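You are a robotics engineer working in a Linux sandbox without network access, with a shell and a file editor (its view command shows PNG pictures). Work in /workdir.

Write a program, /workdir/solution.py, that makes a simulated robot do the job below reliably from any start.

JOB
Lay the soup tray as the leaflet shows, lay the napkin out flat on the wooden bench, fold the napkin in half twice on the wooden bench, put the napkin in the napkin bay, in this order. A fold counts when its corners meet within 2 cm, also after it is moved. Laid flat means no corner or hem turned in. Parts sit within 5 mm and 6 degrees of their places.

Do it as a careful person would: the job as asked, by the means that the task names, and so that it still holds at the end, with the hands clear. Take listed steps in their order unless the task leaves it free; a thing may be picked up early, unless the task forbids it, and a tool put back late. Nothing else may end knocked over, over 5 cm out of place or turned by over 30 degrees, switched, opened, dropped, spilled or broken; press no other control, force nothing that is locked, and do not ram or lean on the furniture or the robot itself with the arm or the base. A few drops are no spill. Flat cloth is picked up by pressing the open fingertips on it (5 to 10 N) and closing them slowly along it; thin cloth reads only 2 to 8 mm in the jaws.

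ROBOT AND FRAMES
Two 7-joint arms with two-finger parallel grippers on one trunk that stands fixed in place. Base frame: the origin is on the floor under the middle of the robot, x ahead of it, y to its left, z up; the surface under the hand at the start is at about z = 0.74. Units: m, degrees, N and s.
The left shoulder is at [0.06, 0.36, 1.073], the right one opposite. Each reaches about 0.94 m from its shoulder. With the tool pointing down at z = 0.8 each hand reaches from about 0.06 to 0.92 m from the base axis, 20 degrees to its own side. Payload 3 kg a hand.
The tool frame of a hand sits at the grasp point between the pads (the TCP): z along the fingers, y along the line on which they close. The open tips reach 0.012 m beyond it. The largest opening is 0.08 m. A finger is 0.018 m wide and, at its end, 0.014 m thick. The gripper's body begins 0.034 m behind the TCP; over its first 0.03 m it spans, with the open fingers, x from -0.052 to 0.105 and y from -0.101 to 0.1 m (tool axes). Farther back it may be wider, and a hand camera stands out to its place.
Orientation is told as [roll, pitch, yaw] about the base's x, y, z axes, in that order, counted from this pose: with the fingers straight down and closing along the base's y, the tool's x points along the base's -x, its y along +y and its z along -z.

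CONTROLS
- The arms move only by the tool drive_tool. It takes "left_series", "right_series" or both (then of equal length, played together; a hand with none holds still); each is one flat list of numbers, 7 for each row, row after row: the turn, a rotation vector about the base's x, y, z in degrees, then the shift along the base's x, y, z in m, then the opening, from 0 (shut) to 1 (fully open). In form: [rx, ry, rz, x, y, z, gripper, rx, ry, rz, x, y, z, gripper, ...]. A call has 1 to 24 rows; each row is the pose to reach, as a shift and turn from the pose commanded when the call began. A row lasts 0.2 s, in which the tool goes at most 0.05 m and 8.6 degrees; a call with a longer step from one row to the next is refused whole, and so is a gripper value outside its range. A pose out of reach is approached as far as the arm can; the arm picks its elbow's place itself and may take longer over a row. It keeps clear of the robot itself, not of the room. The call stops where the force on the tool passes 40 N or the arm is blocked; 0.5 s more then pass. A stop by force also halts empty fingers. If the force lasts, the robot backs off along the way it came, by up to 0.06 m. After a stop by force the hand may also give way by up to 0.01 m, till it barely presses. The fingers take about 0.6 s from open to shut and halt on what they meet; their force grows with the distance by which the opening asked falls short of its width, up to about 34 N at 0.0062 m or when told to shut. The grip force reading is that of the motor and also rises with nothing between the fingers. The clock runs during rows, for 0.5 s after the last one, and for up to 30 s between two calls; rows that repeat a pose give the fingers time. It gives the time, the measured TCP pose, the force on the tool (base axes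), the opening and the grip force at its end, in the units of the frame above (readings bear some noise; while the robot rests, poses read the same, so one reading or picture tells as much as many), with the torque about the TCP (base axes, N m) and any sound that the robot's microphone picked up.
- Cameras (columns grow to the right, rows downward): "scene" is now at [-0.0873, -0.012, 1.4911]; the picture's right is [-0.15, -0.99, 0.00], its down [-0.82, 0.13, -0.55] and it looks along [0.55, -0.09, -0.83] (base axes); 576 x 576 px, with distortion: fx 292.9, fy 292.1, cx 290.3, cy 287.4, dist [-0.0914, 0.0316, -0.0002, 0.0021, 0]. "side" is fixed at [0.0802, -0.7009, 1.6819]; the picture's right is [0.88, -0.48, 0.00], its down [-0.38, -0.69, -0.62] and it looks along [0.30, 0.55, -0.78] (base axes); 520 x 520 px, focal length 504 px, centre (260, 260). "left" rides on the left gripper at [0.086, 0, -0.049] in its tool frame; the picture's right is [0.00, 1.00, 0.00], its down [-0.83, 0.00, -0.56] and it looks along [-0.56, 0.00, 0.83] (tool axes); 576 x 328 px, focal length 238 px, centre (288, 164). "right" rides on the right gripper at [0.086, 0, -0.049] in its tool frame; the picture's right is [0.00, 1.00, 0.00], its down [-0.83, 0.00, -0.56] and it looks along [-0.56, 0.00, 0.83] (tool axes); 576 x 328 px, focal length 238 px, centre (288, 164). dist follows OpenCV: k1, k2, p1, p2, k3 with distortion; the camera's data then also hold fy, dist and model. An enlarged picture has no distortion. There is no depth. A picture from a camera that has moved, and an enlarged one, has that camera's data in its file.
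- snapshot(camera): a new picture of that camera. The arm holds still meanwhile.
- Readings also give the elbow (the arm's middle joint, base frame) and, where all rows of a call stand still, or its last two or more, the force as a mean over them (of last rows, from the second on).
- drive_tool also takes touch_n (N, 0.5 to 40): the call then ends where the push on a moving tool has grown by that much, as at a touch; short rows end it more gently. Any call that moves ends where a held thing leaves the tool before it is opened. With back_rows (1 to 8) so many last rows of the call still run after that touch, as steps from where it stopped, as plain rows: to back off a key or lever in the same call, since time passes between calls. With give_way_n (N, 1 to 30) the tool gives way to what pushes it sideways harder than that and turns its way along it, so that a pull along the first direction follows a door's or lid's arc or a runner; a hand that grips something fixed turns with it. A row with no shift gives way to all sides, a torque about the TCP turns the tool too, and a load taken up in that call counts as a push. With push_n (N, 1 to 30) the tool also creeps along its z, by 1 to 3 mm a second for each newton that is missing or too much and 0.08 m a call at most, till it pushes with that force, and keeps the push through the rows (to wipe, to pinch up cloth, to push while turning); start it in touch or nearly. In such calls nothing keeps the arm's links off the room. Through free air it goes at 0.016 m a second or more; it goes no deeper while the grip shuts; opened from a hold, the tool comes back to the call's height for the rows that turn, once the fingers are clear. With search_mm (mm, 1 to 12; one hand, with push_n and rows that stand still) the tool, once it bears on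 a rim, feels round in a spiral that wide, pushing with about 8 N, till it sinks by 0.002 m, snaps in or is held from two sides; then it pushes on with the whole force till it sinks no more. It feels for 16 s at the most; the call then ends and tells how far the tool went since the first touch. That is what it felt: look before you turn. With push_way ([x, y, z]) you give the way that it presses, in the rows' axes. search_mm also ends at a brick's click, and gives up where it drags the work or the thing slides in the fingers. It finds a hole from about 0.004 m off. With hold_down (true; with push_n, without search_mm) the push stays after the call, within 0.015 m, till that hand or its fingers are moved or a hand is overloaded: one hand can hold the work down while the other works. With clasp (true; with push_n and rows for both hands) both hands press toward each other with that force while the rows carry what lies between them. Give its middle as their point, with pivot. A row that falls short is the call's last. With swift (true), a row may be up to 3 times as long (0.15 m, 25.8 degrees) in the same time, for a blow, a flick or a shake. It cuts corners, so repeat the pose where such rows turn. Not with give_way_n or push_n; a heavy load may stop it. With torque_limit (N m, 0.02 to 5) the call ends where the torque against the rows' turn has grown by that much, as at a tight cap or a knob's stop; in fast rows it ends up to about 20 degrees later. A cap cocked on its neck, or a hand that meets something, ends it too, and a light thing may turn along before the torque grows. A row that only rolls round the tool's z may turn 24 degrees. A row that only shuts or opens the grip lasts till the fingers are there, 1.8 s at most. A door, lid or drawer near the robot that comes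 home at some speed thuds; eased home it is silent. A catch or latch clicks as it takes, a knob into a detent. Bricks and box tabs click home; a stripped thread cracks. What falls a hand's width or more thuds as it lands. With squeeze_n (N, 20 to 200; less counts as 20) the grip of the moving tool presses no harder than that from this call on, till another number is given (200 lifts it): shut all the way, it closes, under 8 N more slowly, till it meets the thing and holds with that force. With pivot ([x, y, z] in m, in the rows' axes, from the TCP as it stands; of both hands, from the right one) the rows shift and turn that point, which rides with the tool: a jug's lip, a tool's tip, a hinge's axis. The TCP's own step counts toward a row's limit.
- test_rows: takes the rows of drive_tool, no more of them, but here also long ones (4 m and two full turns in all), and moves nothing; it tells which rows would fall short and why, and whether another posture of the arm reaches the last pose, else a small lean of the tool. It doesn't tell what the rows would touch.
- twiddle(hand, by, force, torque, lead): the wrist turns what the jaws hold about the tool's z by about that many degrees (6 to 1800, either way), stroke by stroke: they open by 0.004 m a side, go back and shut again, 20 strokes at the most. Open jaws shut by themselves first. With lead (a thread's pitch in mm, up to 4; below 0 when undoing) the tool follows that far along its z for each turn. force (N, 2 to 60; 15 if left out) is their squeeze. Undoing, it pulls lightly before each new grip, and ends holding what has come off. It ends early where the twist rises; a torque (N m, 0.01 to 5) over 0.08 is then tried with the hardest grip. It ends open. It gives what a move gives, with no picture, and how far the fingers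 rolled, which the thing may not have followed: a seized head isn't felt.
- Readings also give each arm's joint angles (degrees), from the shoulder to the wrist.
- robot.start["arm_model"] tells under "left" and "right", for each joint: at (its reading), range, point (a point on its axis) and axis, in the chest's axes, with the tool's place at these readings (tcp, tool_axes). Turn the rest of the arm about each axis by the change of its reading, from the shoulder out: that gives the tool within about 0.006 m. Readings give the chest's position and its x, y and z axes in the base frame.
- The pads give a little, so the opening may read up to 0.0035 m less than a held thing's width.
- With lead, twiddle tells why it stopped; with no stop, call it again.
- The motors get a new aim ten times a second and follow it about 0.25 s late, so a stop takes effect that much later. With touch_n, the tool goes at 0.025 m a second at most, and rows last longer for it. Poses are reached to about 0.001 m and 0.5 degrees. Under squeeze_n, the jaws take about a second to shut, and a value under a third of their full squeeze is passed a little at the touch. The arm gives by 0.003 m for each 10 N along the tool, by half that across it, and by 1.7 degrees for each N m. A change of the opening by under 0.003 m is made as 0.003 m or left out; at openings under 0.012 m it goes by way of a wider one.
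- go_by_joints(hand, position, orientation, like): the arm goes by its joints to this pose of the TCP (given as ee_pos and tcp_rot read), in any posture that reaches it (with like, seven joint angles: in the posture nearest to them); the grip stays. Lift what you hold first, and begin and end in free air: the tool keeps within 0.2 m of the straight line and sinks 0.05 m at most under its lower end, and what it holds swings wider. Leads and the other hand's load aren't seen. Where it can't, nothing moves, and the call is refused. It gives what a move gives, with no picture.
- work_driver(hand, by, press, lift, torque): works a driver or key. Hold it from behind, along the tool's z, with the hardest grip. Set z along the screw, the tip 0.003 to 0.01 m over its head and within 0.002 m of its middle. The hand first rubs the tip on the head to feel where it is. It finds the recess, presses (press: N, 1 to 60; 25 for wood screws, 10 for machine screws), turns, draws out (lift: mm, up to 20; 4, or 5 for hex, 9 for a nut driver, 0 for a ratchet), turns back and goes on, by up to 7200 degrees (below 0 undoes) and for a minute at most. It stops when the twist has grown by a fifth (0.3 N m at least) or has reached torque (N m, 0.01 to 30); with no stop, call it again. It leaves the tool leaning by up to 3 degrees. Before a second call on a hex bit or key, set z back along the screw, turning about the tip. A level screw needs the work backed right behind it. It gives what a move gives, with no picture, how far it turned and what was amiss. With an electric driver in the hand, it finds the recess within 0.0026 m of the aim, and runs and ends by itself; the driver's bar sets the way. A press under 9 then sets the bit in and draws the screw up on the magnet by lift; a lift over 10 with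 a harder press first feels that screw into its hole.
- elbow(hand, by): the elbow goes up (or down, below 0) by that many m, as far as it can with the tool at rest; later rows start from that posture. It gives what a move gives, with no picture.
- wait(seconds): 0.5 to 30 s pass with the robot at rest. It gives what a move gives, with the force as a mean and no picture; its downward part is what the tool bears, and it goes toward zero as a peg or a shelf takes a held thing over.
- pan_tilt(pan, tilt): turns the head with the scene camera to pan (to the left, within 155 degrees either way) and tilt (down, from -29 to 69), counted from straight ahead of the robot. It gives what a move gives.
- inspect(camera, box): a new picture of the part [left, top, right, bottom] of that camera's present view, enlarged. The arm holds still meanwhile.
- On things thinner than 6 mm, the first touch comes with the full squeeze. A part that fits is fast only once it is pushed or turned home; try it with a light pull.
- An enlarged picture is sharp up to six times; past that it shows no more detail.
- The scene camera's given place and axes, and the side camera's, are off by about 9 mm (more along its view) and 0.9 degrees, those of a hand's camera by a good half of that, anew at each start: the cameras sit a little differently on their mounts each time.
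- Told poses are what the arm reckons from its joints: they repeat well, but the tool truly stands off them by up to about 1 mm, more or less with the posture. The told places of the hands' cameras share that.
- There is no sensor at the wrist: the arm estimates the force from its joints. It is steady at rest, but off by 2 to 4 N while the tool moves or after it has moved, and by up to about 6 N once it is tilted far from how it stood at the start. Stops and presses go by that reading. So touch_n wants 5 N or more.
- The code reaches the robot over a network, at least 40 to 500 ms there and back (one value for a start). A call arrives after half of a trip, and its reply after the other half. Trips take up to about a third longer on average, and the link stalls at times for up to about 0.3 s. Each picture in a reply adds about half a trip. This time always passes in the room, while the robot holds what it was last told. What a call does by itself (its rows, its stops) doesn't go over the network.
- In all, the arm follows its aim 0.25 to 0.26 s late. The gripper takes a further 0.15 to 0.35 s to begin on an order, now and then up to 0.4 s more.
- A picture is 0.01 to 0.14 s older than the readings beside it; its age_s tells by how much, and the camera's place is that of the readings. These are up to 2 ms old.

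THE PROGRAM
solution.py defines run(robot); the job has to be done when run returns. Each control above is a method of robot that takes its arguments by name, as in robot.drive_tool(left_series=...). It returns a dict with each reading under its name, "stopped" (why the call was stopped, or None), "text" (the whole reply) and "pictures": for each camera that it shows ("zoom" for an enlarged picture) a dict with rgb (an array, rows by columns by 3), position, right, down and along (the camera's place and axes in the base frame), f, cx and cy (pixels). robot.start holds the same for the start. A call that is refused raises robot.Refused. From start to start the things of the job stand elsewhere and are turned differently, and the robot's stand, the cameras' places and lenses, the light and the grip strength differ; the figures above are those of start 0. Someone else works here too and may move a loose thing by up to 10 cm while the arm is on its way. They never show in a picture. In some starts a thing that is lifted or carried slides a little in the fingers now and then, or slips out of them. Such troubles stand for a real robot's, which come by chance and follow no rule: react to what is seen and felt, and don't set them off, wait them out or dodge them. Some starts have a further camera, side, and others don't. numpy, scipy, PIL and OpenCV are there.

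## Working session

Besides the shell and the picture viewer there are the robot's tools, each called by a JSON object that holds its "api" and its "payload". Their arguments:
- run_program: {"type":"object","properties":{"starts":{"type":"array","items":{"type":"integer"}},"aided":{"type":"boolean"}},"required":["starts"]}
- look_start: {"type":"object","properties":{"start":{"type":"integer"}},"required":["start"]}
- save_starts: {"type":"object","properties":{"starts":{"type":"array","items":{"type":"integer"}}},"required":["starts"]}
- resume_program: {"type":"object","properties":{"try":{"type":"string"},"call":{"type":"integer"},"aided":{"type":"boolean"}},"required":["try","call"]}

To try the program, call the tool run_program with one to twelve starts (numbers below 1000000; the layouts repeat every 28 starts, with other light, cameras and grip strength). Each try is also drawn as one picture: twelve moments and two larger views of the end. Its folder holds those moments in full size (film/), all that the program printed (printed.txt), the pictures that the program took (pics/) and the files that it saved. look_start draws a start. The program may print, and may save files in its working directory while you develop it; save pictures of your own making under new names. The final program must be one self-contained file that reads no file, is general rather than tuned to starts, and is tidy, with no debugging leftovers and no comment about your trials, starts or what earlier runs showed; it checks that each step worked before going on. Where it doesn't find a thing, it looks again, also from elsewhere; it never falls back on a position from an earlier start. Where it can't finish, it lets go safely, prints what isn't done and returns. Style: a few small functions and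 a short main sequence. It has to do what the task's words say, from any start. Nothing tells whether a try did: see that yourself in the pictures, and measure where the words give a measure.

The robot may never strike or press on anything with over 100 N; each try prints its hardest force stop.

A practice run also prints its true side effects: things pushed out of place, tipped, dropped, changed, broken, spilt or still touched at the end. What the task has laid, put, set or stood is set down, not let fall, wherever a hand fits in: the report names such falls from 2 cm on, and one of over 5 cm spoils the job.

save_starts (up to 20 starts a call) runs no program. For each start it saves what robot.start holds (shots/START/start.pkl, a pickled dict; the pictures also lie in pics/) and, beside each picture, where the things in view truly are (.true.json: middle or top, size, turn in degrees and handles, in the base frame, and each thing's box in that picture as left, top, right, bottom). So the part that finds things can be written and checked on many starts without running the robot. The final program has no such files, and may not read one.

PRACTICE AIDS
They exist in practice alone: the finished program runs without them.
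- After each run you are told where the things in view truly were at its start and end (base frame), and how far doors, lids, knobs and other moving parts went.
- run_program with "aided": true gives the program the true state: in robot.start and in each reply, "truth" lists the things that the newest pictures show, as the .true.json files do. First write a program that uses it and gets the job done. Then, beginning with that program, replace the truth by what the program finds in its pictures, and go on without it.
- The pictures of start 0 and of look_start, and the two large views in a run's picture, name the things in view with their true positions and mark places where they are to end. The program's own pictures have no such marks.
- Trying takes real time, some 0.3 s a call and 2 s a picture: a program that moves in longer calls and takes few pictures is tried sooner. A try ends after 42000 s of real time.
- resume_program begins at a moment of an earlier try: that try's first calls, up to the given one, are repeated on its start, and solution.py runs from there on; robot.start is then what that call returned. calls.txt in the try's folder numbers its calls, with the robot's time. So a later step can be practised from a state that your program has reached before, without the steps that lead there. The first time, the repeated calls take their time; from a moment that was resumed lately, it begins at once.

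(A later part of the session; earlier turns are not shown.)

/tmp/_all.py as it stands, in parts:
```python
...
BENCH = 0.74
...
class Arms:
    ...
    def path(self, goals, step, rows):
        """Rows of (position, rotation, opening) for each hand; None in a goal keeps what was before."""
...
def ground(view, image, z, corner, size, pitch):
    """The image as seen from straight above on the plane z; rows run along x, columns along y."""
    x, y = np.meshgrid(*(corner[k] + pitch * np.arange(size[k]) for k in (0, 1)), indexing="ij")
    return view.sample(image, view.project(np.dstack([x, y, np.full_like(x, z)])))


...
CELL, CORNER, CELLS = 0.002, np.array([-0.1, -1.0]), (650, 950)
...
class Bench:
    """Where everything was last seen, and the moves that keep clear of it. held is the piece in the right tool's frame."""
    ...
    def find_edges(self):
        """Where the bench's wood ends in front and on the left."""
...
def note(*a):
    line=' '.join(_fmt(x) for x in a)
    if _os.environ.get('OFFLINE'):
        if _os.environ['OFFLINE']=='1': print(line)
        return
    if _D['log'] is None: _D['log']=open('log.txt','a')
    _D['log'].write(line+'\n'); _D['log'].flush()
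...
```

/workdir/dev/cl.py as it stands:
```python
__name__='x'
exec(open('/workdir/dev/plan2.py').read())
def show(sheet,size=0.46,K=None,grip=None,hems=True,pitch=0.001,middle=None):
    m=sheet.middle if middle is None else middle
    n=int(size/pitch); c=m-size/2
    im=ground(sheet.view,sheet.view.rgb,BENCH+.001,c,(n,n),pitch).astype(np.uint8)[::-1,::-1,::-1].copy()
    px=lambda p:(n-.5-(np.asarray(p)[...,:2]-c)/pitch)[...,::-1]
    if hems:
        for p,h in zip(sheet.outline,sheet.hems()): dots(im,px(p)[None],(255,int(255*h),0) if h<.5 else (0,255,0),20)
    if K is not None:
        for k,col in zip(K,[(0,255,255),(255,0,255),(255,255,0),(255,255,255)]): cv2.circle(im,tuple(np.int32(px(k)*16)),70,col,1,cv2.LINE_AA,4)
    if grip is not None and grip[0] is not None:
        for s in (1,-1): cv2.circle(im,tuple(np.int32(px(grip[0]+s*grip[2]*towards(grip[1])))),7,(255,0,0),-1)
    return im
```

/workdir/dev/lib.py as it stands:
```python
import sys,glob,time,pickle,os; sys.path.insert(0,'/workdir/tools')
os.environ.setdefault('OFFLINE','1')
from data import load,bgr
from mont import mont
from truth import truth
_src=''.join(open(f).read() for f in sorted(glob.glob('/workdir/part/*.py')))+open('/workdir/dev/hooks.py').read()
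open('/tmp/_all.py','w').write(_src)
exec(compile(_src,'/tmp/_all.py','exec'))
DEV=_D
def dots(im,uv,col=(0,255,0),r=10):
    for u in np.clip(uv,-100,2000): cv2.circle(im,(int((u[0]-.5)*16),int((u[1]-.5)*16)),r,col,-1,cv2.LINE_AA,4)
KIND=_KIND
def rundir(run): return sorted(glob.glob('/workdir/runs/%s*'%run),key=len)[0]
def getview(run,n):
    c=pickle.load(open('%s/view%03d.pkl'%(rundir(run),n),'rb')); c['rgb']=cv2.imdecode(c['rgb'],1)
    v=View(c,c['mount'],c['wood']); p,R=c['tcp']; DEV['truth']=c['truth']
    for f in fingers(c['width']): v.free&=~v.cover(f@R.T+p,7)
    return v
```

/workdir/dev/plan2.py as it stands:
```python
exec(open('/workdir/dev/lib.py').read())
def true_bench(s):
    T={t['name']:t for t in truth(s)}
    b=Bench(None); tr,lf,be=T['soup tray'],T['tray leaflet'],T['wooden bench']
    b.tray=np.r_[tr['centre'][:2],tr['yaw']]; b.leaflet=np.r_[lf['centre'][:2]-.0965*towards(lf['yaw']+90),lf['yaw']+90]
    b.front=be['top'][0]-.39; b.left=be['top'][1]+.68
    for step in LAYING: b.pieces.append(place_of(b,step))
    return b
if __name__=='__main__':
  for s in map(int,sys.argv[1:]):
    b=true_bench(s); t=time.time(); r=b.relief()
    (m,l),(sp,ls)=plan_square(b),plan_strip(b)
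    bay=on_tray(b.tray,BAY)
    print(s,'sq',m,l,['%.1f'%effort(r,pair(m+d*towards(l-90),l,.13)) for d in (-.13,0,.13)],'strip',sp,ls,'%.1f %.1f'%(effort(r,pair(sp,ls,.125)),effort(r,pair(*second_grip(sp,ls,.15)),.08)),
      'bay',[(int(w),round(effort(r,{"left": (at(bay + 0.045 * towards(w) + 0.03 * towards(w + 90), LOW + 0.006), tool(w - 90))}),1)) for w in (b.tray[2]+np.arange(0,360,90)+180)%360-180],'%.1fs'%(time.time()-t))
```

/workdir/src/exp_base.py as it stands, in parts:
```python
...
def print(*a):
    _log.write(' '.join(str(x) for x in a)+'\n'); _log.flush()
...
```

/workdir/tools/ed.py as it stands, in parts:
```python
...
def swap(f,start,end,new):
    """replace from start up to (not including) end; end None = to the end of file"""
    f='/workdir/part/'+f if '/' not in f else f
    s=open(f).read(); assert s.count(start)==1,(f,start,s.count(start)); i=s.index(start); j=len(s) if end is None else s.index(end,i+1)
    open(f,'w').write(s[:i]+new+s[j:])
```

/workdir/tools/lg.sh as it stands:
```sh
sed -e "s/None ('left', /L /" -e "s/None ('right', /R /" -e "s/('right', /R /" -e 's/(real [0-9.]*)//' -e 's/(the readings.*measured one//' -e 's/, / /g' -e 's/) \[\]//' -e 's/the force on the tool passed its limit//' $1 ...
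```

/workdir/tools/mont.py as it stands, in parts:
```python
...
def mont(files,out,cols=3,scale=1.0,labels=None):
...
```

View /workdir/view/a.png

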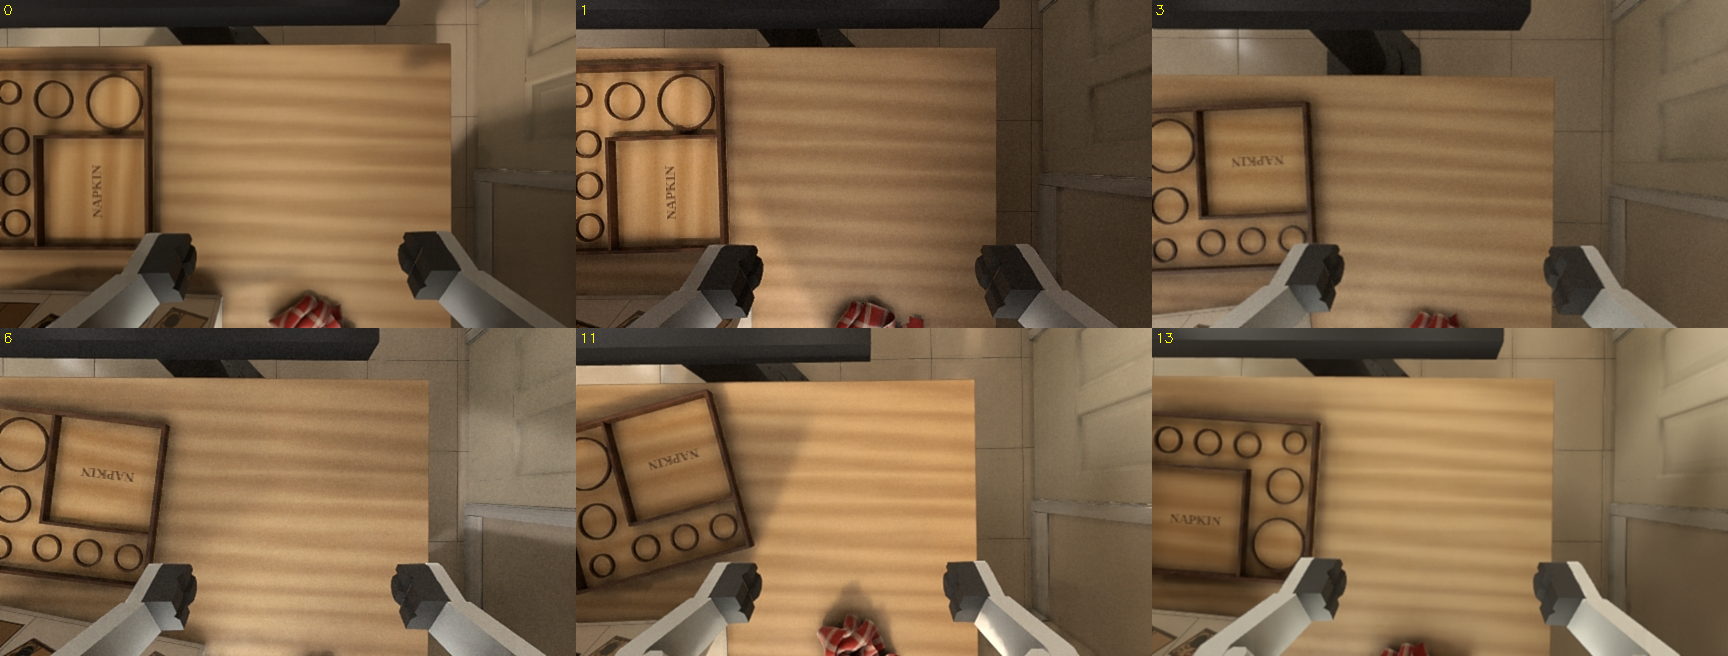

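```bash
cd /workdir && grep -n "limit at" -B4 -A2 runs/044_start6/log.txt | sed -n 1,16p | sed 's/the force on the tool passed its limit//; s/(the readings are from after the stop); the commanded pose is now the measured one//' | cut -c1-330; echo; for s in 0 3 11 13; do grep "push_n" runs/044_start$s/log.txt | sed 's/the force on the tool passed its limit//; s/(the readings are from after the stop); the commanded pose is now the measured one//' | sed 's/.*r=[0-9]* //' | cut -c1-230 | head -12; done
```

```text
83-repose left [0.3469 0.463 0.913] (-56.4 -25.3 34.9 165.5 37 50.2 -98.9)
84-  go t=149.8 r=519   (r [0.5405 0.2511 0.9138] [0.1 -15 132.3] err 0.9 [-0.6 -2.3 -1.7] 0.0301 0.1)
85-repose right [0.5404 0.2515 0.913] (41 52.9 12.6 63.2 5.5 63.2 -86.2)
86-  go t=153.3 r=525   (l [0.3804 0.4258 0.7632] [0.1 -14.7 -47.6] err 0.5 [-0.3 -0.4 -0.6] 0.0301 0) (r [0.5059 0.2884 0.7632] [-0.2 -14.9 132.6] err 0.8 [-2.3 -1.7 -0.8] 0.0301 0.1)
87:  go t=157.3 r=545 stopped in row 10 (left hand):  at 52 N  {'push_n': 6} (l [0.3818 0.4248 0.7564] [0.2 -14.8 -47.6] err 7 [0 0.1 -0.5] 0.0136 0) (r [0.5052 0.2907 0.7564] [-0.4 -14.8 132.6] err 7.2 [-1.6 -1.3 0.9] 0.0132 0.1)
88-  go t=158.9 r=554   (l [0.3821 0.4243 0.756] [0 -14.8 -47.5] err 1.5 [0.1 0.8 -0.4] 0 17.8) (r [0.5063 0.2911 0.7569] [-0.4 -14.8 132.5] err 1.3 [-0.9 -0.9 -0.8] 0.0018 22.8)
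89-  pinched (0 0.0018) NAP open 0.45 top 0.780 d [222, 286, 209, 64, 182, 161] K [[570, 416, 741], [348, 425, 741], [561, 234, 741], [509, 436, 741]]
--
99-repose left [0.3465 0.4582 0.913] (-59.5 -26.1 38.8 164.9 37.8 52.2 -97.4)
100-  go t=177.6 r=590   (r [0.5515 0.2448 0.9132] [0.4 -15.1 133.7] err 0.6 [-1 -2.7 -0.4] 0.0297 0)
101-repose right [0.5513 0.2454 0.913] (39.5 54.5 14.1 60.2 3.9 65.4 -87.6)
102-  go t=181.0 r=596   (l [0.3811 0.4224 0.7626] [-0.3 -14.8 -45.8] err 0.5 [-0.3 -0.8 0.6] 0.0304 0) (r [0.5165 0.2809 0.7631] [-0.6 -14.9 134.3] err 0.5 [-1.8 -1.3 -1.8] 0.0297 0.1)
103:  go t=191.3 r=643 stopped in row 12 (left hand):  at 52 N  {'push_n': 6} (l [0.3825 0.4212 0.7556] [-0.2 -14.9 -45.9] err 7.2 [-0.1 -1.6 1.8] 0.0088 0) (r [0.5153 0.2843 0.7557] [-0.5 -15.1 134.4] err 8.2 [-2.1 -1.6 0.2] 0.0077 0.2)
104-  go t=192.5 r=649   (l [0.3823 0.4215 0.7558] [-0.1 -14.7 -46] err 0.9 [0.4 -0.1 -1.7] 0 18) (r [0.5155 0.2844 0.7565] [-0.5 -15.1 134.4] err 0.3 [-2.7 -1.3 -0.7] 0.0026 17.3)
105-  pinched (0 0.0026) NAP open 0.45 top 0.780 d [223, 287, 206, 64, 179, 162] K [[569, 417, 741], [346, 424, 741], [564, 238, 741], [508, 436, 741]]
--

stopped in row 12 (left hand): the held thing left the tool; the commanded pose is now the measured one {'push_n': 6} (l [0.7469 0.274 0.754] [0.1 0 -120] err 9.2 [0.2 -0.9 1.2] 0.0078 9.4)
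 {'push_n': 6} (l [0.5777 0.5182 0.7543] [0.3 -15.3 -140.9] err 8.5 [0.9 -1.4 7.5] 0.0079 4.2) (r [0.4018 0.375 0.7551] [-0.1 -15.5 38.7] err 9.4 [1.9 -1.8 6.1] 0.0079 0.6)
 {'push_n': 6} (l [0.4781 0.3966 0.7557] [0.2 -15.2 -63.4] err 7.9 [0.3 0 6.9] 0.0079 0) (r [0.5384 0.2776 0.7549] [-0.2 -15 116.3] err 9.1 [0.1 -0.8 6.7] 0.0066 1.1)
 {'push_n': 6} (l [0.4836 0.3916 0.7555] [0.3 -15.1 -66] err 8.3 [1.2 -0.8 6.7] 0.0071 8.7) (r [0.5435 0.2582 0.7553] [-0.4 -14.9 114.3] err 9 [0.5 -0.5 6.2] 0.0073 4.5)
 {'push_n': 6} (l [0.366 0.5209 0.7551] [0 -15 -53] err 8.9 [-1.5 -0.2 9] 0.0077 0) (r [0.5661 0.2558 0.7544] [-0.3 -14.8 127] err 8.3 [0 -1.4 6.5] 0.0084 0.2)
 {'push_n': 6} (l [0.4498 0.3138 0.7557] [0.2 -15.1 -56.2] err 8.1 [0.3 -0.9 4] 0.0073 6.2) (r [0.5165 0.2172 0.7554] [-0.5 -14.9 124.1] err 8.4 [-0.7 -1.4 7] 0.008 7.5)
 {'push_n': 6} (l [0.5917 0.4953 0.7552] [-0.1 -14.7 -100.7] err 8.2 [0.1 -1.3 8] 0.0082 0) (r [0.547 0.2647 0.7551] [0.3 -15.1 79.1] err 7.9 [0.4 1.3 5.3] 0.0071 0.1)
 {'push_n': 6} (l [0.377 0.5412 0.7552] [0.4 -14.9 -103.7] err 8.1 [0.5 0.2 4.6] 0.0066 1.2) (r [0.3178 0.2953 0.7552] [0.1 -15.3 76.4] err 10 [-0.7 -1.3 5.7] 0.0068 0.1)
 {'push_n': 6} (l [0.4911 0.5014 0.7551] [0.2 -14.9 -102.5] err 8.2 [1.6 -1.2 5.4] 0.0082 0) (r [0.4397 0.2773 0.7552] [-0.2 -15.3 77.1] err 9 [-0.8 -0.8 5.8] 0.0066 1)
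 {'push_n': 6} (l [0.4414 0.3055 0.7558] [0.1 -14.7 -78.2] err 8.5 [0.3 -1.1 5.5] 0.011 18.4) (r [0.468 0.1797 0.755] [-0.2 -14.9 102] err 8.6 [-0.6 -0.2 5.3] 0.007 0.1)
stopped in row 7 (left hand):  at 61 N  {'push_n': 15} (l [0.5263 0.2942 0.7547] [0.1 0.2 -78.4] err 8.5 [1.9 -0.7 3.1] 0.0683 0)
stopped in row 1 (left hand):  at 48 N  {'push_n': 15} (l [0.5262 0.294 0.7543] [-0.2 0.2 -78.4] err 27.3 [0.2 0.4 2.9] 0.068 0)
 {'push_n': 6} (l [0.7439 0.2923 0.7543] [0.4 0.2 -120.2] err 9.4 [0.1 1.4 6.1] 0.0082 1)
 {'push_n': 6} (l [0.4912 0.4814 0.7539] [0.4 0.1 -119.9] err 9.6 [1.2 1.9 6.4] 0.0082 0.1)
 {'push_n': 6} (l [0.6765 0.4618 0.7557] [0 -14.3 -142.3] err 6.8 [-1 1.4 6.5] 0.0068 2) (r [0.4958 0.3229 0.7538] [0.3 -15.3 37.5] err 10.5 [0.6 1.2 5.6] 0.0078 0.1)
 {'push_n': 6} (l [0.564 0.5024 0.7555] [0.2 -14.7 -83.6] err 7.6 [-2.1 1 6.4] 0.0068 3.5) (r [0.5947 0.2188 0.7534] [-0.1 -14.8 96.4] err 10.8 [-1.6 0.1 6.5] 0.0109 16.5)
 {'push_n': 6} (l [0.481 0.3969 0.7553] [0 -15 -57.7] err 8.3 [-0.3 1.7 5] 0.0082 1.3) (r [0.5665 0.2646 0.7548] [-0.1 -15.1 122.8] err 9 [-0.1 0.2 5.3] 0.0068 0.1)
 {'push_n': 6} (l [0.4858 0.3866 0.7552] [0.2 -14.6 -62.9] err 8.1 [0 2.5 5.8] 0.0099 11.9) (r [0.5508 0.26 0.7545] [-0.4 -14.7 117.2] err 8.4 [-1.1 -0.6 5.8] 0.0071 0.1)
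 {'push_n': 6} (l [0.4265 0.4537 0.7553] [0.2 -14.8 -54.7] err 7.9 [-0.6 0.7 5.8] 0.0068 2) (r [0.5705 0.2542 0.7546] [-0.2 -15.2 125.6] err 9.4 [0.4 2.1 7] 0.0082 3.4)
 {'push_n': 6} (l [0.6868 0.4366 0.7554] [0 -14.9 -109.5] err 7.6 [-1.7 1.3 5.3] 0.0105 16.9) (r [0.6022 0.2028 0.7548] [-0.1 -15.3 70.3] err 9.5 [-2 3 7.3] 0.0071 1.9)
 {'push_n': 6} (l [0.698 0.4158 0.7554] [0.2 -14.7 -107.5] err 7.9 [1.4 0.7 6.3] 0.0122 0.1) (r [0.6192 0.1684 0.7551] [-0.4 -15 72.7] err 9.6 [-1.8 -0.3 7.7] 0.0037 9.1)
stopped in row 12 (right hand): the held thing left the tool; the commanded pose is now the measured one {'push_n': 6} (l [0.4993 0.3329 0.7567] [0.3 -14.9 -52] err 7 [0.2 1.4 0.8] 0.0078 0) (r [0.5711 0.2416 0.7555] [-0.2 -15.1 1
stopped in row 12 (left hand): the held thing left the tool; the commanded pose is now the measured one {'push_n': 6} (l [0.7157 0.422 0.7556] [-0.2 -14.8 -119.4] err 7.8 [0.6 0.8 1.8] 0.0071 30.8) (r [0.5886 0.199 0.7547] [0.1 -1
stopped in row 12 (left hand): the held thing left the tool; the commanded pose is now the measured one {'push_n': 6} (l [0.4962 0.3279 0.7568] [0.4 -15.1 -50.5] err 7 [-2.4 0.8 2.2] 0.0092 8.4) (r [0.5765 0.2327 0.7557] [0.1 -15.
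stopped in row 12 (left hand): the held thing left the tool; the commanded pose is now the measured one {'push_n': 6} (l [0.7126 0.4221 0.7568] [0.1 0.4 -120.1] err 6.1 [0.2 -0.4 0.5] 0.0086 1.1)
 {'push_n': 6} (l [0.5018 0.4978 0.7561] [0 -14.4 -121.7] err 7.3 [0 0.5 5.3] 0.0081 0) (r [0.4323 0.3868 0.7564] [-0.3 -15.3 58.2] err 7.2 [-0.8 1.9 6.6] 0.0078 0.4)
stopped in row 12 (right hand): the held thing left the tool; the commanded pose is now the measured one {'push_n': 6} (l [0.5258 0.5936 0.7562] [0 -14.8 -110.9] err 7.2 [0.1 0.3 -1.3] 0.012 0.1) (r [0.4398 0.3736 0.7546] [-0.1 -1
stopped in row 12 (left hand): the held thing left the tool; the commanded pose is now the measured one {'push_n': 6} (l [0.553 0.5793 0.7553] [0.1 -0.3 -120] err 8.1 [0.8 -0.5 -0.2] 0.0086 0.2)
 {'push_n': 6} (l [0.5419 0.604 0.7566] [0.2 15 -120] err 7.1 [0.5 -2.5 6.4] 0.0083 0.6)
 {'push_n': 6} (l [0.5748 0.5937 0.7551] [0.4 -0.1 -120.2] err 8.3 [2.6 -0.8 6.6] 0.0039 9)
 {'push_n': 6} (l [0.4236 0.4024 0.7537] [0 0.1 -119.9] err 9.3 [-3.8 -1.7 19.4] 0.0073 0.1)
 {'push_n': 6} (l [0.505 0.5913 0.7558] [-0.1 -14.6 -127.9] err 7.5 [-0.9 0 6.8] 0.0083 0.4) (r [0.3496 0.3951 0.7556] [-0.2 -15.2 52.1] err 8 [-1 1.5 9] 0.0122 0)
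 {'push_n': 6} (l [0.5707 0.3292 0.7542] [-0.2 0 -120] err 8.6 [-0.3 -0.7 8.3] 0.0075 4.1)
 {'push_n': 6} (l [0.5336 0.589 0.7561] [0 -14.7 -127] err 7.2 [1.5 0.8 6] 0.0094 8.9) (r [0.3894 0.3979 0.7554] [0.1 -15.1 53.5] err 8.6 [0.1 2.2 6.3] 0.0078 0.1)
 {'push_n': 6} (l [0.5712 0.5776 0.7556] [0 -14.5 -107.5] err 7.3 [0.4 0.6 4.7] 0.012 16.5) (r [0.494 0.3353 0.7557] [-0.6 -15 72.8] err 7.6 [-0.7 1.5 5.1] 0.0078 0.1)
 {'push_n': 6} (l [0.3436 0.5132 0.7556] [0.2 -15 -68.2] err 7.7 [-0.8 0.1 6.8] 0.0091 6) (r [0.4147 0.3394 0.7556] [-0.7 -15.4 112.1] err 7.7 [-2.6 0.2 8] 0.0075 0.2)
 {'push_n': 6} (l [0.7675 0.2805 0.7551] [0.3 -0.1 -119.9] err 7.6 [-0.5 0.5 7.3] 0.0096 12.8)
 {'push_n': 6} (l [0.5686 0.5136 0.7542] [0 -15 -140.6] err 9.5 [-2.2 -1.1 7.4] 0.0074 0.2) (r [0.359 0.3414 0.7553] [-0.3 -15.1 39.6] err 9.4 [2.3 0.3 6.8] 0.0067 3.1)
 {'push_n': 6} (l [0.425 0.437 0.7553] [0.2 -15.1 -62.3] err 7.8 [-0.7 -0.3 6.3] 0.0074 0.1) (r [0.5231 0.2481 0.7554] [-0.5 -15.3 117.5] err 8.8 [1 0.1 5.6] 0.0092 7.8)
 {'push_n': 6} (l [0.374 0.5379 0.7553] [0 -14.7 -98.4] err 8.1 [-0.5 -2.9 15.9] 0.0074 0) (r [0.3382 0.2887 0.7556] [0.2 -15 81.9] err 7.5 [0.1 0.2 6.4] 0.0081 0.1)
 {'push_n': 6} (l [0.4505 0.5016 0.7553] [0.1 -14.7 -96.1] err 7.2 [-1.2 0.6 7.6] 0.0085 0.1) (r [0.4254 0.2686 0.7553] [0 -15.5 84.1] err 7.7 [0.2 -0.5 5.9] 0.0067 0.9)
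 {'push_n': 6} (l [0.4354 0.3881 0.7561] [0.1 -15.3 -84] err 7.4 [0.6 -0.8 6.3] 0.0085 0) (r [0.4498 0.2611 0.7553] [-0.1 -15.1 96.3] err 8.2 [-0.6 1.6 5.5] 0.0078 0.8)
stopped in row 5 (left hand):  at 65 N  {'push_n': 15} (l [0.5178 0.3674 0.7551] [0.2 0.2 -74.9] err 9.4 [-1 -0.1 2.3] 0.0681 0)
stopped in row 16 (left hand): the held thing left the tool; the commanded pose is now the measured one {'push_n': 15} (l [0.4952 0.3605 0.7564] [3.9 -0.2 -74.9] err 4.1 [0.6 -0.1 2.4] 0.0111 1.4)
```

```bash
cd /workdir && for r in 029 033 034 035; do echo == $r; ls runs/${r}_*/ | tr '\n' ' '; echo; (cat runs/${r}_*/log.txt 2>/dev/null || cat runs/${r}_*/printed.txt) | grep -i "nap\|K \[" | cut -c1-200 | tail -12; done; grep -n "def scoop3" -A28 src/*.py | cut -d- -f3- | head -50
```

```text
== 029
calls.txt film film.png log.txt pics printed.txt solution.py v01_r.png v02_l.png v03_r.png v04_l.png v05_hang.png v06_o.png 
   napkin [[0.281, 0.268, 0.741], [0.291, 0.275, 0.741], [0.582, 0.334, 0.745], [0.577, 0.331, 0.741]] 0.5 0.76
   napkin [[0.316, 0.286, 0.741], [0.332, 0.293, 0.741], [0.549, 0.331, 0.744], [0.547, 0.329, 0.741]] 0.4 0.774
   napkin [[0.436, 0.305, 0.781], [0.416, 0.311, 0.804], [0.444, 0.301, 0.782], [0.437, 0.292, 0.782]] 0.07 0.937
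   napkin [[0.421, 0.304, 0.741], [0.437, 0.316, 0.741], [0.432, 0.299, 0.741], [0.427, 0.289, 0.741]] 0.24 0.781
   napkin [[0.42, 0.304, 0.741], [0.435, 0.316, 0.741], [0.432, 0.299, 0.741], [0.427, 0.289, 0.741]] 0.28 0.76
== 033
calls.txt film film.png log.txt pics printed.txt solution.py v01_c.png v02_c.png v03_c.png v04_c.png v05_l.png v06_hang.png v07_scene.png 
   napkin [[0.42, 0.304, 0.741], [0.435, 0.316, 0.741], [0.432, 0.299, 0.741], [0.427, 0.289, 0.741]] 0.28 0.76
   napkin [[0.423, 0.306, 0.741], [0.438, 0.318, 0.741], [0.434, 0.3, 0.741], [0.429, 0.291, 0.741]] 0.28 0.76
   napkin [[0.424, 0.306, 0.741], [0.439, 0.318, 0.741], [0.435, 0.301, 0.741], [0.43, 0.291, 0.741]] 0.27 0.767
   napkin [[0.423, 0.305, 0.741], [0.438, 0.317, 0.741], [0.434, 0.299, 0.741], [0.43, 0.29, 0.741]] 0.26 0.77
   napkin [[0.423, 0.304, 0.741], [0.438, 0.316, 0.741], [0.433, 0.299, 0.741], [0.429, 0.289, 0.741]] 0.25 0.772
   napkin [[0.425, 0.306, 0.741], [0.441, 0.318, 0.741], [0.434, 0.299, 0.741], [0.43, 0.29, 0.741]] 0.24 0.772
   napkin [[0.421, 0.305, 0.741], [0.437, 0.318, 0.741], [0.429, 0.297, 0.741], [0.426, 0.288, 0.741]] 0.23 0.801
== 034
calls.txt film film.png log.txt pics printed.txt solution.py v01_l.png v02_hang.png v03_scene.png v04_o.png 
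   napkin [[0.42, 0.304, 0.741], [0.435, 0.316, 0.741], [0.432, 0.299, 0.741], [0.427, 0.289, 0.741]] 0.28 0.76
   napkin [[0.421, 0.3, 0.741], [0.434, 0.313, 0.741], [0.432, 0.296, 0.741], [0.428, 0.285, 0.741]] 0.22 0.778
   napkin [[0.456, 0.3, 0.757], [0.454, 0.306, 0.772], [0.478, 0.282, 0.741], [0.468, 0.281, 0.753]] 0.08 0.913
   napkin [[0.409, 0.35, 0.741], [0.423, 0.36, 0.741], [0.47, 0.331, 0.74], [0.415, 0.327, 0.741]] 0.22 0.783
   napkin [[0.409, 0.35, 0.741], [0.423, 0.361, 0.741], [0.471, 0.331, 0.74], [0.415, 0.327, 0.741]] 0.25 0.777
== 035
calls.txt film film.png log.txt pics printed.txt solution.py v01_l.png v02_hang.png v03_scene.png v04_o.png 
   napkin [[0.42, 0.304, 0.741], [0.435, 0.316, 0.741], [0.432, 0.299, 0.741], [0.427, 0.289, 0.741]] 0.28 0.76
   napkin [[0.42, 0.302, 0.741], [0.436, 0.316, 0.741], [0.432, 0.297, 0.741], [0.427, 0.287, 0.741]] 0.24 0.773
   napkin [[0.452, 0.309, 0.769], [0.439, 0.314, 0.789], [0.457, 0.313, 0.752], [0.454, 0.304, 0.769]] 0.08 0.915
   napkin [[0.408, 0.355, 0.743], [0.425, 0.363, 0.741], [0.41, 0.352, 0.741], [0.411, 0.346, 0.742]] 0.23 0.778
   napkin [[0.418, 0.357, 0.743], [0.434, 0.366, 0.741], [0.419, 0.354, 0.741], [0.421, 0.348, 0.742]] 0.24 0.779
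src/e_edge.py:44:def scoop3(b,h,e,n,R,grab=0.05,gap=0.012,f=7,H=0.0034,rmax=6):
    w=grab+gap; f1=e+n*grab; ax=np.array([n[1],-n[0],0])
    def st(w):
        ph=min(np.arcsin(H/(w+0.014)),np.radians(rmax))
        return f1-n*(w/2+0.012*np.sin(ph)), Rot.from_rotvec(ph*ax).as_matrix()@R, (w/2+0.014)*np.sin(ph)
    p,Q,z0=st(w)
    b.go({h:[(V(p,Z+0.06),Q,w/0.08),(V(p,Z+0.026),)]},hold=1); print('   torque',np.array(b.now[h+'_ft_torque'])@ax)
    b.go({h:[(None,)]},rows=7,push_n=f)
    print('   torque',np.array(b.now[h+'_ft_torque'])@ax)
    P=b.pos(h); ws=[]
    for x in np.linspace(w,0.012,9)[1:]:
        q,Q,z=st(x); ws.append((P+np.r_[q-p,z-z0],Q,x/0.08))
    b.go({h:ws},push_n=f,rows=2)
    b.go({h:[(b.pos(h)+[0,0,0.001],None,0)]},hold=2)
    b.nap()
    return b.pos(h)[:2]

def carry(b,off,hold):
    K=corners(b)[:,:2]
    u=D(12); a=102; v=D(a); n=-u
    k=K.mean(0); e=k+0.152*u-off*v; g=0.056
    byj(b,'left',V(e,0.9),hand_frame(a),[-10,10,-15,140,0,40,-80])
    p=scoop3(b,'left',e,n,hand_frame(a),g,f=15,H=0.002,rmax=4); zoom(b,'l')
    b.go({'left':[(V(p+0.05*n,0.82),hand_frame(a)),(V(p+0.08*n,0.90),)]},hold=hold,step=0.03); b.nap(); zoom(b,'hang'); peek(b,V(p+0.08*n,0.85),0.3)
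    q=p+0.05*v
    b.go({'left':[(V(q+0.13*n,0.89),),(V(q+0.02*n,Z+0.03),),(V(q,Z+0.022),)]},hold=1,step=0.03); b.nap()
    b.go({'left':[(V(q+0.012*u,Z+0.026),None,0.5),(V(q+0.02*u,Z+0.09),)]},rows=3)
    spread(look(b,(0.48,0.27)))
```

```bash
cd /workdir && python - <<'E'
exec(open('/workdir/dev/cl.py').read())
import glob
fs=[glob.glob('/workdir/runs/029*/'+n)[0] for n in ('v04_l.png','v05_hang.png','v06_o.png')]+[glob.glob('/workdir/runs/035*/'+n)[0] for n in ('v01_l.png','v02_hang.png','v03_scene.png')]
ims=[cv2.imread(f) for f in fs]; print([i.shape for i in ims])
ims=[cv2.resize(i,(600,int(600*i.shape[0]/i.shape[1]))) for i in ims]
mont(ims,'/workdir/view/a.png',3,1,[f.split('runs/')[1] for f in fs])
E
```

```text
[(328, 576, 3), (328, 576, 3), (576, 576, 3), (328, 576, 3), (328, 576, 3), (576, 576, 3)]
```

View /workdir/view/a.png

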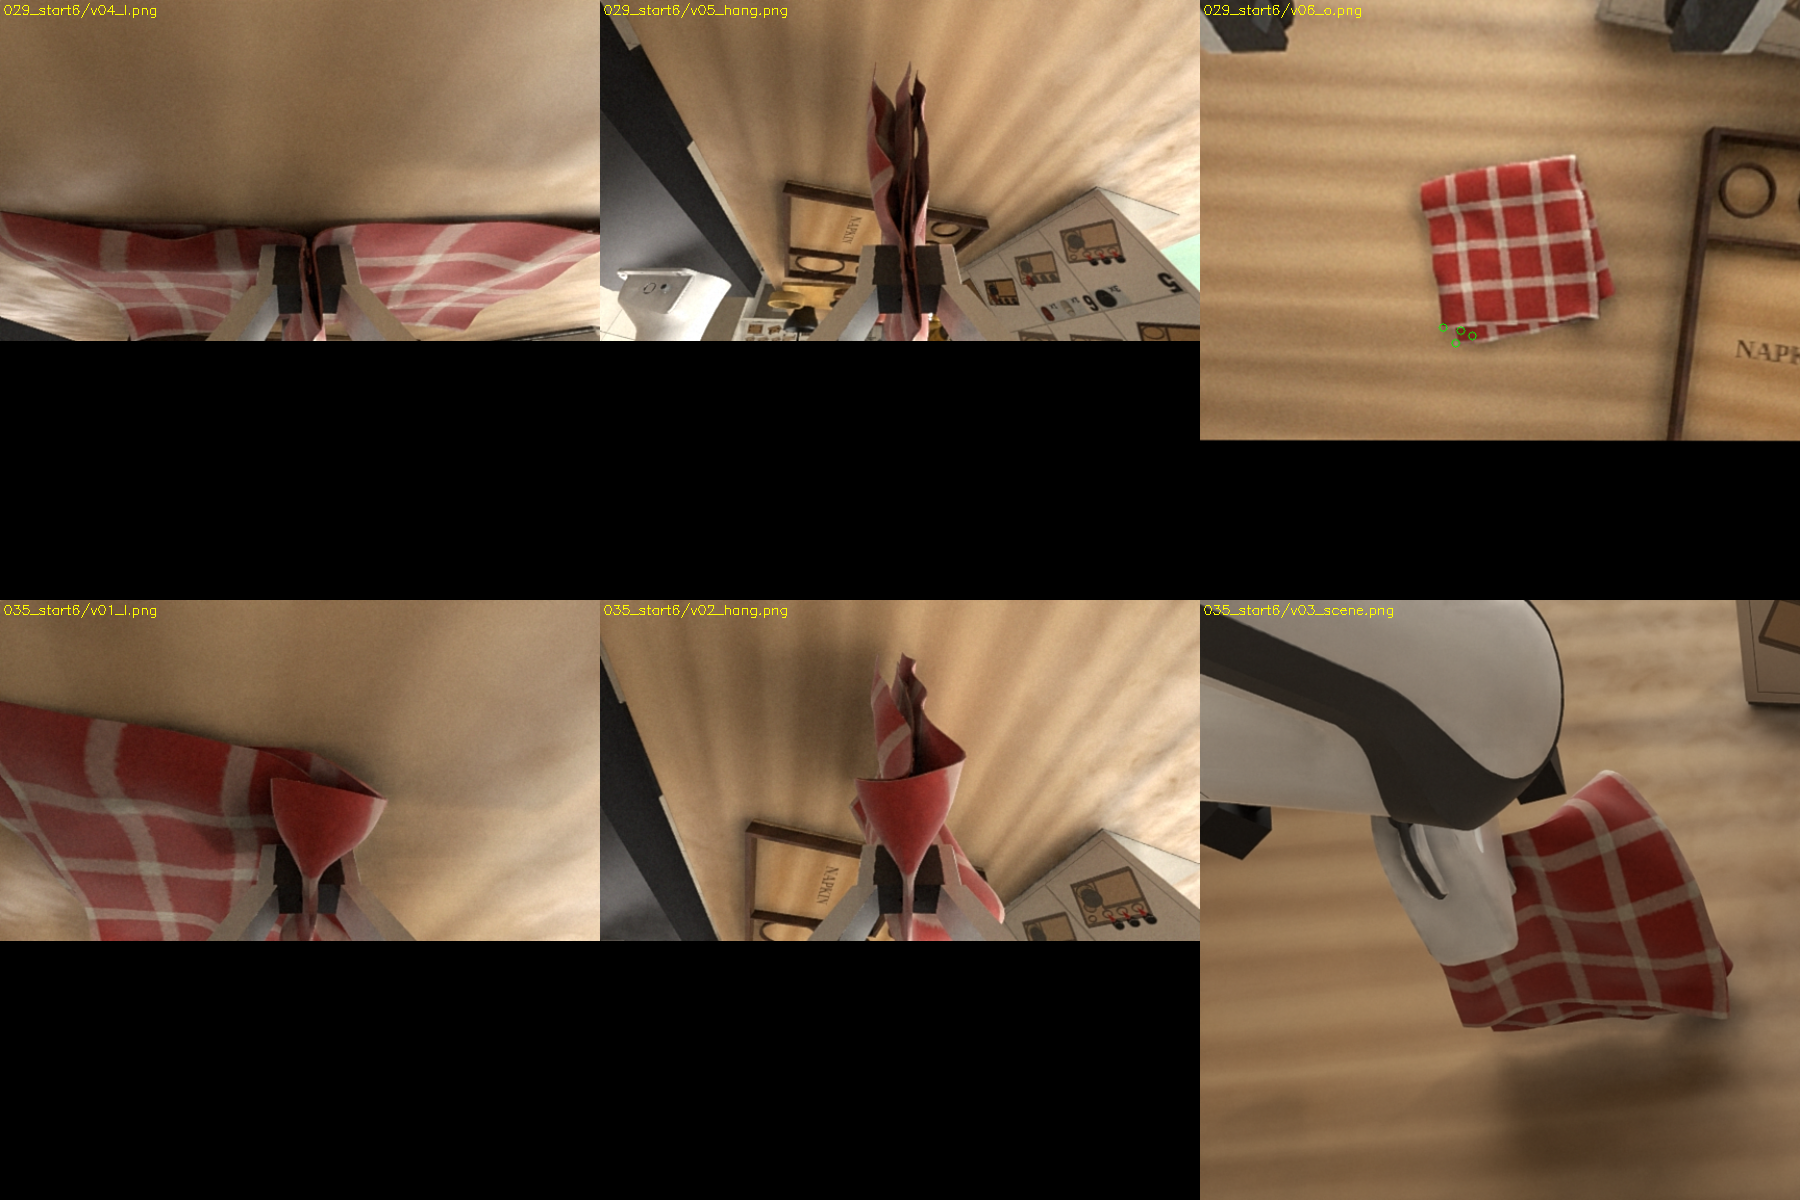

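```bash
cd /workdir && python - <<'E'
import sys; sys.path.insert(0,'/workdir/tools')
from ed import sub,swap
swap('50_bench','    def find_edges','    def follow_tray','''    def find_edges(self):
        """Where the bench's wood ends in front and on the left: the floor beyond it is less yellow."""
        corner, step = np.array([0.16, self.tray[1] + 0.26]), np.repeat([-1.0, 1.0], 5)
        view = self.view("left", corner + (0.28, 0.14), 0.45, 0, 0)
        yellow = ground(view, view.tint.sum(2), BENCH, corner, (180, 260), CELL)
        left = np.correlate(np.median(yellow[100:], axis=0), step).argmin() + 5
        front = np.correlate(np.median(yellow[:110, :left], axis=1), step).argmax() + 5
        self.front, self.left = corner + CELL * np.array([front, left])
        note("edges", self.front, self.left)  # DEV

''')
E
cat tools/ed.py | head -20; python - <<'E'
exec(open('/workdir/dev/cl.py').read())
for s in (0,1,3,6,11,13):
    v=getview('044_start%d'%s,4); t=true_bench(s); b=Bench(None); b.tray=t.tray; b.view=lambda *a:v
    b.find_edges(); print(s,t.front,t.left)
E
python dev/plan2.py $(seq 0 27) | cut -c1-200
```

```text
def sub(f,a,b):
    f='/workdir/part/'+f if '/' not in f else f
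    s=open(f).read(); assert s.count(a)==1,(f,a,s.count(a)); open(f,'w').write(s.replace(a,b))
def swap(f,start,end,new):
    """replace from start up to (not including) end; end None = to the end of file"""
    f='/workdir/part/'+f if '/' not in f else f
    s=open(f).read(); assert s.count(start)==1,(f,start,s.count(start)); i=s.index(start); j=len(s) if end is None else s.index(end,i+1)
    open(f,'w').write(s[:i]+new+s[j:])
edges 0.23 0.632
0 0.24 0.5800000000000001
edges 0.232 0.567
1 0.24 0.48000000000000004
edges 0.28 0.643
3 0.29000000000000004 0.53
edges 0.23 0.593
6 0.24 0.5800000000000001
edges 0.228 0.693
11 0.24 0.68
edges 0.228 0.594
13 0.24 0.5800000000000001
0 sq [0.46 0.36] 72 ['0.0', '0.0', '0.0'] strip [0.46 0.18] 12 0.1 0.0 bay [(179, np.float64(62.6)), (-91, np.float64(0.3)), (-1, np.float64(0.3)), (89, np.float64(24.3))] 1.9s
1 sq [0.48 0.26] 72 ['0.0', '0.0', '0.0'] strip [0.52 0.1 ] 12 0.0 0.0 bay [(-178, np.float64(56.8)), (-88, np.float64(0.3)), (2, np.float64(0.3)), (92, np.float64(24.3))] 1.5s
2 sq [0.51 0.32] 72 ['0.0', '0.0', '0.0'] strip [0.51 0.2 ] 18 0.3 0.0 bay [(-90, np.float64(24.3)), (0, np.float64(0.3)), (90, np.float64(0.3)), (-180, np.float64(53.6))] 1.0s
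3 sq [0.53 0.33] 84 ['0.0', '0.0', '1.2'] strip [0.49 0.21] 6 0.3 0.0 bay [(-87, np.float64(24.3)), (3, np.float64(0.3)), (93, np.float64(0.3)), (-177, np.float64(57.5))] 1.0s
4 sq [0.46 0.36] 72 ['0.0', '0.0', '0.0'] strip [0.46 0.2 ] 12 0.1 0.0 bay [(-90, np.float64(24.3)), (0, np.float64(0.3)), (90, np.float64(0.3)), (-180, np.float64(52.9))] 1.4s
5 sq [0.44 0.4 ] 90 ['0.4', '0.0', '2.0'] strip [0.44 0.22] 6 0.6 0.0 bay [(-95, np.float64(24.3)), (-5, np.float64(0.3)), (85, np.float64(0.3)), (175, np.float64(58.7))] 1.4s
6 sq [0.46 0.36] 72 ['0.0', '0.0', '0.0'] strip [0.46 0.2 ] 12 0.1 0.0 bay [(-97, np.float64(24.3)), (-7, np.float64(0.3)), (83, np.float64(0.3)), (173, np.float64(65.6))] 1.6s
7 sq [0.48 0.26] 72 ['0.0', '0.0', '0.0'] strip [0.46 0.1 ] 12 0.0 0.0 bay [(174, np.float64(60.7)), (-96, np.float64(0.8)), (-6, np.float64(0.3)), (84, np.float64(24.3))] 1.2s
8 sq [0.51 0.31] 72 ['0.0', '0.0', '0.0'] strip [0.55 0.11] 12 0.0 0.0 bay [(-167, np.float64(50.3)), (-77, np.float64(0.3)), (13, np.float64(0.3)), (103, np.float64(24.3))] 1.2s
9 sq [0.46 0.31] 72 ['0.0', '0.0', '0.0'] strip [0.46 0.17] 12 0.1 0.0 bay [(-97, np.float64(24.3)), (-7, np.float64(0.3)), (83, np.float64(0.3)), (173, np.float64(60.3))] 1.2s
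10 sq [0.48 0.36] 78 ['0.0', '0.0', '0.4'] strip [0.46 0.22] 12 0.2 0.3 bay [(-79, np.float64(24.3)), (11, np.float64(0.3)), (101, np.float64(0.3)), (-169, np.float64(43.6))] 1.4s
11 sq [0.46 0.46] 84 ['0.0', '0.6', '27.4'] strip [0.44 0.36] 0 2.0 1.6 bay [(-75, np.float64(24.3)), (15, np.float64(0.3)), (105, np.float64(0.4)), (-165, np.float64(50.2))] 0.8s
12 sq [0.46 0.36] 72 ['0.0', '0.0', '0.0'] strip [0.46 0.18] 12 0.1 0.0 bay [(5, np.float64(24.3)), (95, np.float64(0.4)), (-175, np.float64(18.9)), (-85, np.float64(24.3))] 1.1s
13 sq [0.46 0.38] 90 ['0.3', '0.0', '1.9'] strip [0.44 0.26] 6 0.8 0.0 bay [(87, np.float64(24.3)), (177, np.float64(39.9)), (-93, np.float64(0.3)), (-3, np.float64(24.3))] 0.8s
14 sq [0.51 0.31] 72 ['0.0', '0.0', '0.0'] strip [0.51 0.11] 12 0.0 0.0 bay [(-99, np.float64(24.3)), (-9, np.float64(0.3)), (81, np.float64(0.3)), (171, np.float64(65.4))] 1.2s
15 sq [0.46 0.36] 72 ['0.0', '0.0', '0.0'] strip [0.44 0.24] 0 0.8 0.0 bay [(-180, np.float64(63.3)), (-90, np.float64(0.3)), (0, np.float64(0.3)), (90, np.float64(24.3))] 0.9s
16 sq [0.53 0.37] 66 ['0.0', '0.0', '0.1'] strip [0.51 0.19] 12 0.1 0.0 bay [(-89, np.float64(24.3)), (1, np.float64(0.3)), (91, np.float64(0.3)), (-179, np.float64(58.5))] 1.7s
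17 sq [0.56 0.34] 66 ['0.0', '0.0', '0.5'] strip [0.46 0.24] 12 0.2 0.0 bay [(-96, np.float64(24.3)), (-6, np.float64(0.3)), (84, np.float64(0.3)), (174, np.float64(64.9))] 1.2s
18 sq [0.46 0.36] 72 ['0.0', '0.0', '0.0'] strip [0.44 0.24] 6 0.4 0.0 bay [(-179, np.float64(65.7)), (-89, np.float64(0.3)), (1, np.float64(0.3)), (91, np.float64(24.3))] 1.4s
19 sq [0.51 0.26] 72 ['0.0', '0.0', '0.0'] strip [0.51 0.1 ] 12 0.0 0.0 bay [(-96, np.float64(24.3)), (-6, np.float64(0.3)), (84, np.float64(0.3)), (174, np.float64(61.4))] 1.7s
20 sq [0.46 0.36] 72 ['0.0', '0.0', '0.0'] strip [0.46 0.18] 12 0.1 0.0 bay [(-90, np.float64(24.3)), (0, np.float64(0.3)), (90, np.float64(0.3)), (-180, np.float64(50.6))] 1.7s
21 sq [0.54 0.36] 72 ['0.0', '0.0', '0.6'] strip [0.46 0.24] 12 0.2 0.0 bay [(100, np.float64(24.3)), (-170, np.float64(24.9)), (-80, np.float64(0.3)), (10, np.float64(24.3))] 1.4s
22 sq [0.51 0.36] 72 ['0.0', '0.0', '0.1'] strip [0.49 0.2 ] 6 0.3 0.0 bay [(107, np.float64(24.4)), (-163, np.float64(18.5)), (-73, np.float64(0.8)), (17, np.float64(24.3))] 1.7s
23 sq [0.51 0.31] 72 ['0.0', '0.0', '0.0'] strip [0.51 0.15] 12 0.1 0.0 bay [(105, np.float64(24.4)), (-165, np.float64(17.7)), (-75, np.float64(14.0)), (15, np.float64(24.4))] 1.6s
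24 sq [0.52 0.26] 78 ['0.0', '0.0', '0.0'] strip [0.46 0.14] 12 0.0 0.0 bay [(-82, np.float64(24.3)), (8, np.float64(0.3)), (98, np.float64(0.4)), (-172, np.float64(42.9))] 1.1s
25 sq [0.53 0.33] 84 ['0.0', '0.0', '1.2'] strip [0.49 0.21] 6 0.3 0.0 bay [(95, np.float64(24.3)), (-175, np.float64(31.5)), (-85, np.float64(1.1)), (5, np.float64(24.3))] 1.2s
26 sq [0.5  0.34] 78 ['0.0', '0.0', '0.1'] strip [0.46 0.24] 12 0.2 0.0 bay [(-83, np.float64(24.3)), (7, np.float64(0.3)), (97, np.float64(0.3)), (-173, np.float64(48.5))] 1.2s
27 sq [0.46 0.31] 72 ['0.0', '0.0', '0.0'] strip [0.46 0.13] 12 0.0 0.0 bay [(-89, np.float64(24.3)), (1, np.float64(0.3)), (91, np.float64(0.3)), (-179, np.float64(47.5))] 1.6sTraceback (most recent call last):
  File "<stdin>", line 3, in <module>
  File "/workdir/tools/ed.py", line 7, in swap
    s=open(f).read(); assert s.count(start)==1,(f,start,s.count(start)); i=s.index(start); j=len(s) if end is None else s.index(end,i+1)
      ~~~~^^^
FileNotFoundError: [Errno 2] No such file or directory: '/workdir/part/50_bench'
```

```bash
cd /workdir && sed -i "s#    f='/workdir/part/'+f if '/' not in f else f#    f='/workdir/part/'+f.replace('.py','')+'.py' if '/' not in f else f#" tools/ed.py && python - <<'E'
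import sys; sys.path.insert(0,'/workdir/tools')
from ed import sub,swap
swap('50_bench','    def find_edges','    def follow_tray','''    def find_edges(self):
        """Where the bench's wood ends in front and on the left: the floor beyond it is less yellow."""
        corner, step = np.array([0.16, self.tray[1] + 0.26]), np.repeat([-1.0, 1.0], 5)
        view = self.view("left", corner + (0.28, 0.14), 0.45, 0, 0)
        yellow = ground(view, view.tint.sum(2), BENCH, corner, (180, 260), CELL)
        left = np.correlate(np.median(yellow[100:], axis=0), step).argmin() + 5
        front = np.correlate(np.median(yellow[:110, :left], axis=1), step).argmax() + 5
        self.front, self.left = corner + CELL * np.array([front, left])
        note("edges", self.front, self.left)  # DEV

''')
E
python - <<'E'
exec(open('/workdir/dev/cl.py').read())
for s in (0,1,3,6,11,13):
    v=getview('044_start%d'%s,4); t=true_bench(s); b=Bench(None); b.tray=t.tray; b.view=lambda *a:v
    b.find_edges(); print(s,t.front,t.left)
    corner=np.array([0.16, b.tray[1] + 0.26])
    y=ground(v,v.tint.sum(2),BENCH,corner,(180,260),CELL); st=np.repeat([-1.,1],5)/5
    c=np.correlate(np.median(y[100:],axis=0),st); k=c.argmin(); c2=c.copy(); c2[max(0,k-8):k+8]=0
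    d=np.correlate(np.median(y[:110,:k],axis=1),st); j=d.argmax(); d2=d.copy(); d2[max(0,j-8):j+8]=0
    print('   left %.3f next %.3f  front %.3f next %.3f'%(c.min(),c2.min(),d.max(),d2.max()))
print([ (s,round(true_bench(s).tray[1],2),round(true_bench(s).left,2)) for s in range(28)])
E
```

```text
edges 0.192 0.592
0 0.24 0.5800000000000001
   left -0.104 next -0.062  front 0.248 next 0.135
edges 0.194 0.493
1 0.24 0.48000000000000004
   left -0.056 next -0.054  front 0.263 next 0.110
edges 0.194 0.541
3 0.29000000000000004 0.53
   left -0.157 next -0.017  front 0.188 next 0.156
edges 0.194 0.591
6 0.24 0.5800000000000001
   left -0.164 next -0.065  front 0.198 next 0.170
edges 0.232 0.691
11 0.24 0.68
   left -0.200 next -0.049  front 0.194 next 0.038
edges 0.192 0.592
13 0.24 0.5800000000000001
   left -0.147 next -0.040  front 0.186 next 0.140
[(0, np.float64(-0.11), 0.58), (1, np.float64(-0.15), 0.48), (2, np.float64(-0.13), 0.58), (3, np.float64(-0.07), 0.53), (4, np.float64(-0.07), 0.58), (5, np.float64(-0.1), 0.58), (6, np.float64(-0.08), 0.58), (7, np.float64(-0.23), 0.48), (8, np.float64(-0.12), 0.53), (9, np.float64(-0.14), 0.53), (10, np.float64(-0.05), 0.58), (11, np.float64(0.07), 0.68), (12, np.float64(-0.07), 0.58), (13, np.float64(-0.02), 0.58), (14, np.float64(-0.16), 0.53), (15, np.float64(-0.02), 0.58), (16, np.float64(-0.08), 0.63), (17, np.float64(-0.02), 0.58), (18, np.float64(-0.03), 0.58), (19, np.float64(-0.17), 0.48), (20, np.float64(-0.1), 0.58), (21, np.float64(-0.05), 0.58), (22, np.float64(-0.1), 0.58), (23, np.float64(-0.16), 0.53), (24, np.float64(-0.14), 0.48), (25, np.float64(-0.09), 0.53), (26, np.float64(-0.04), 0.58), (27, np.float64(-0.15), 0.53)]
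```

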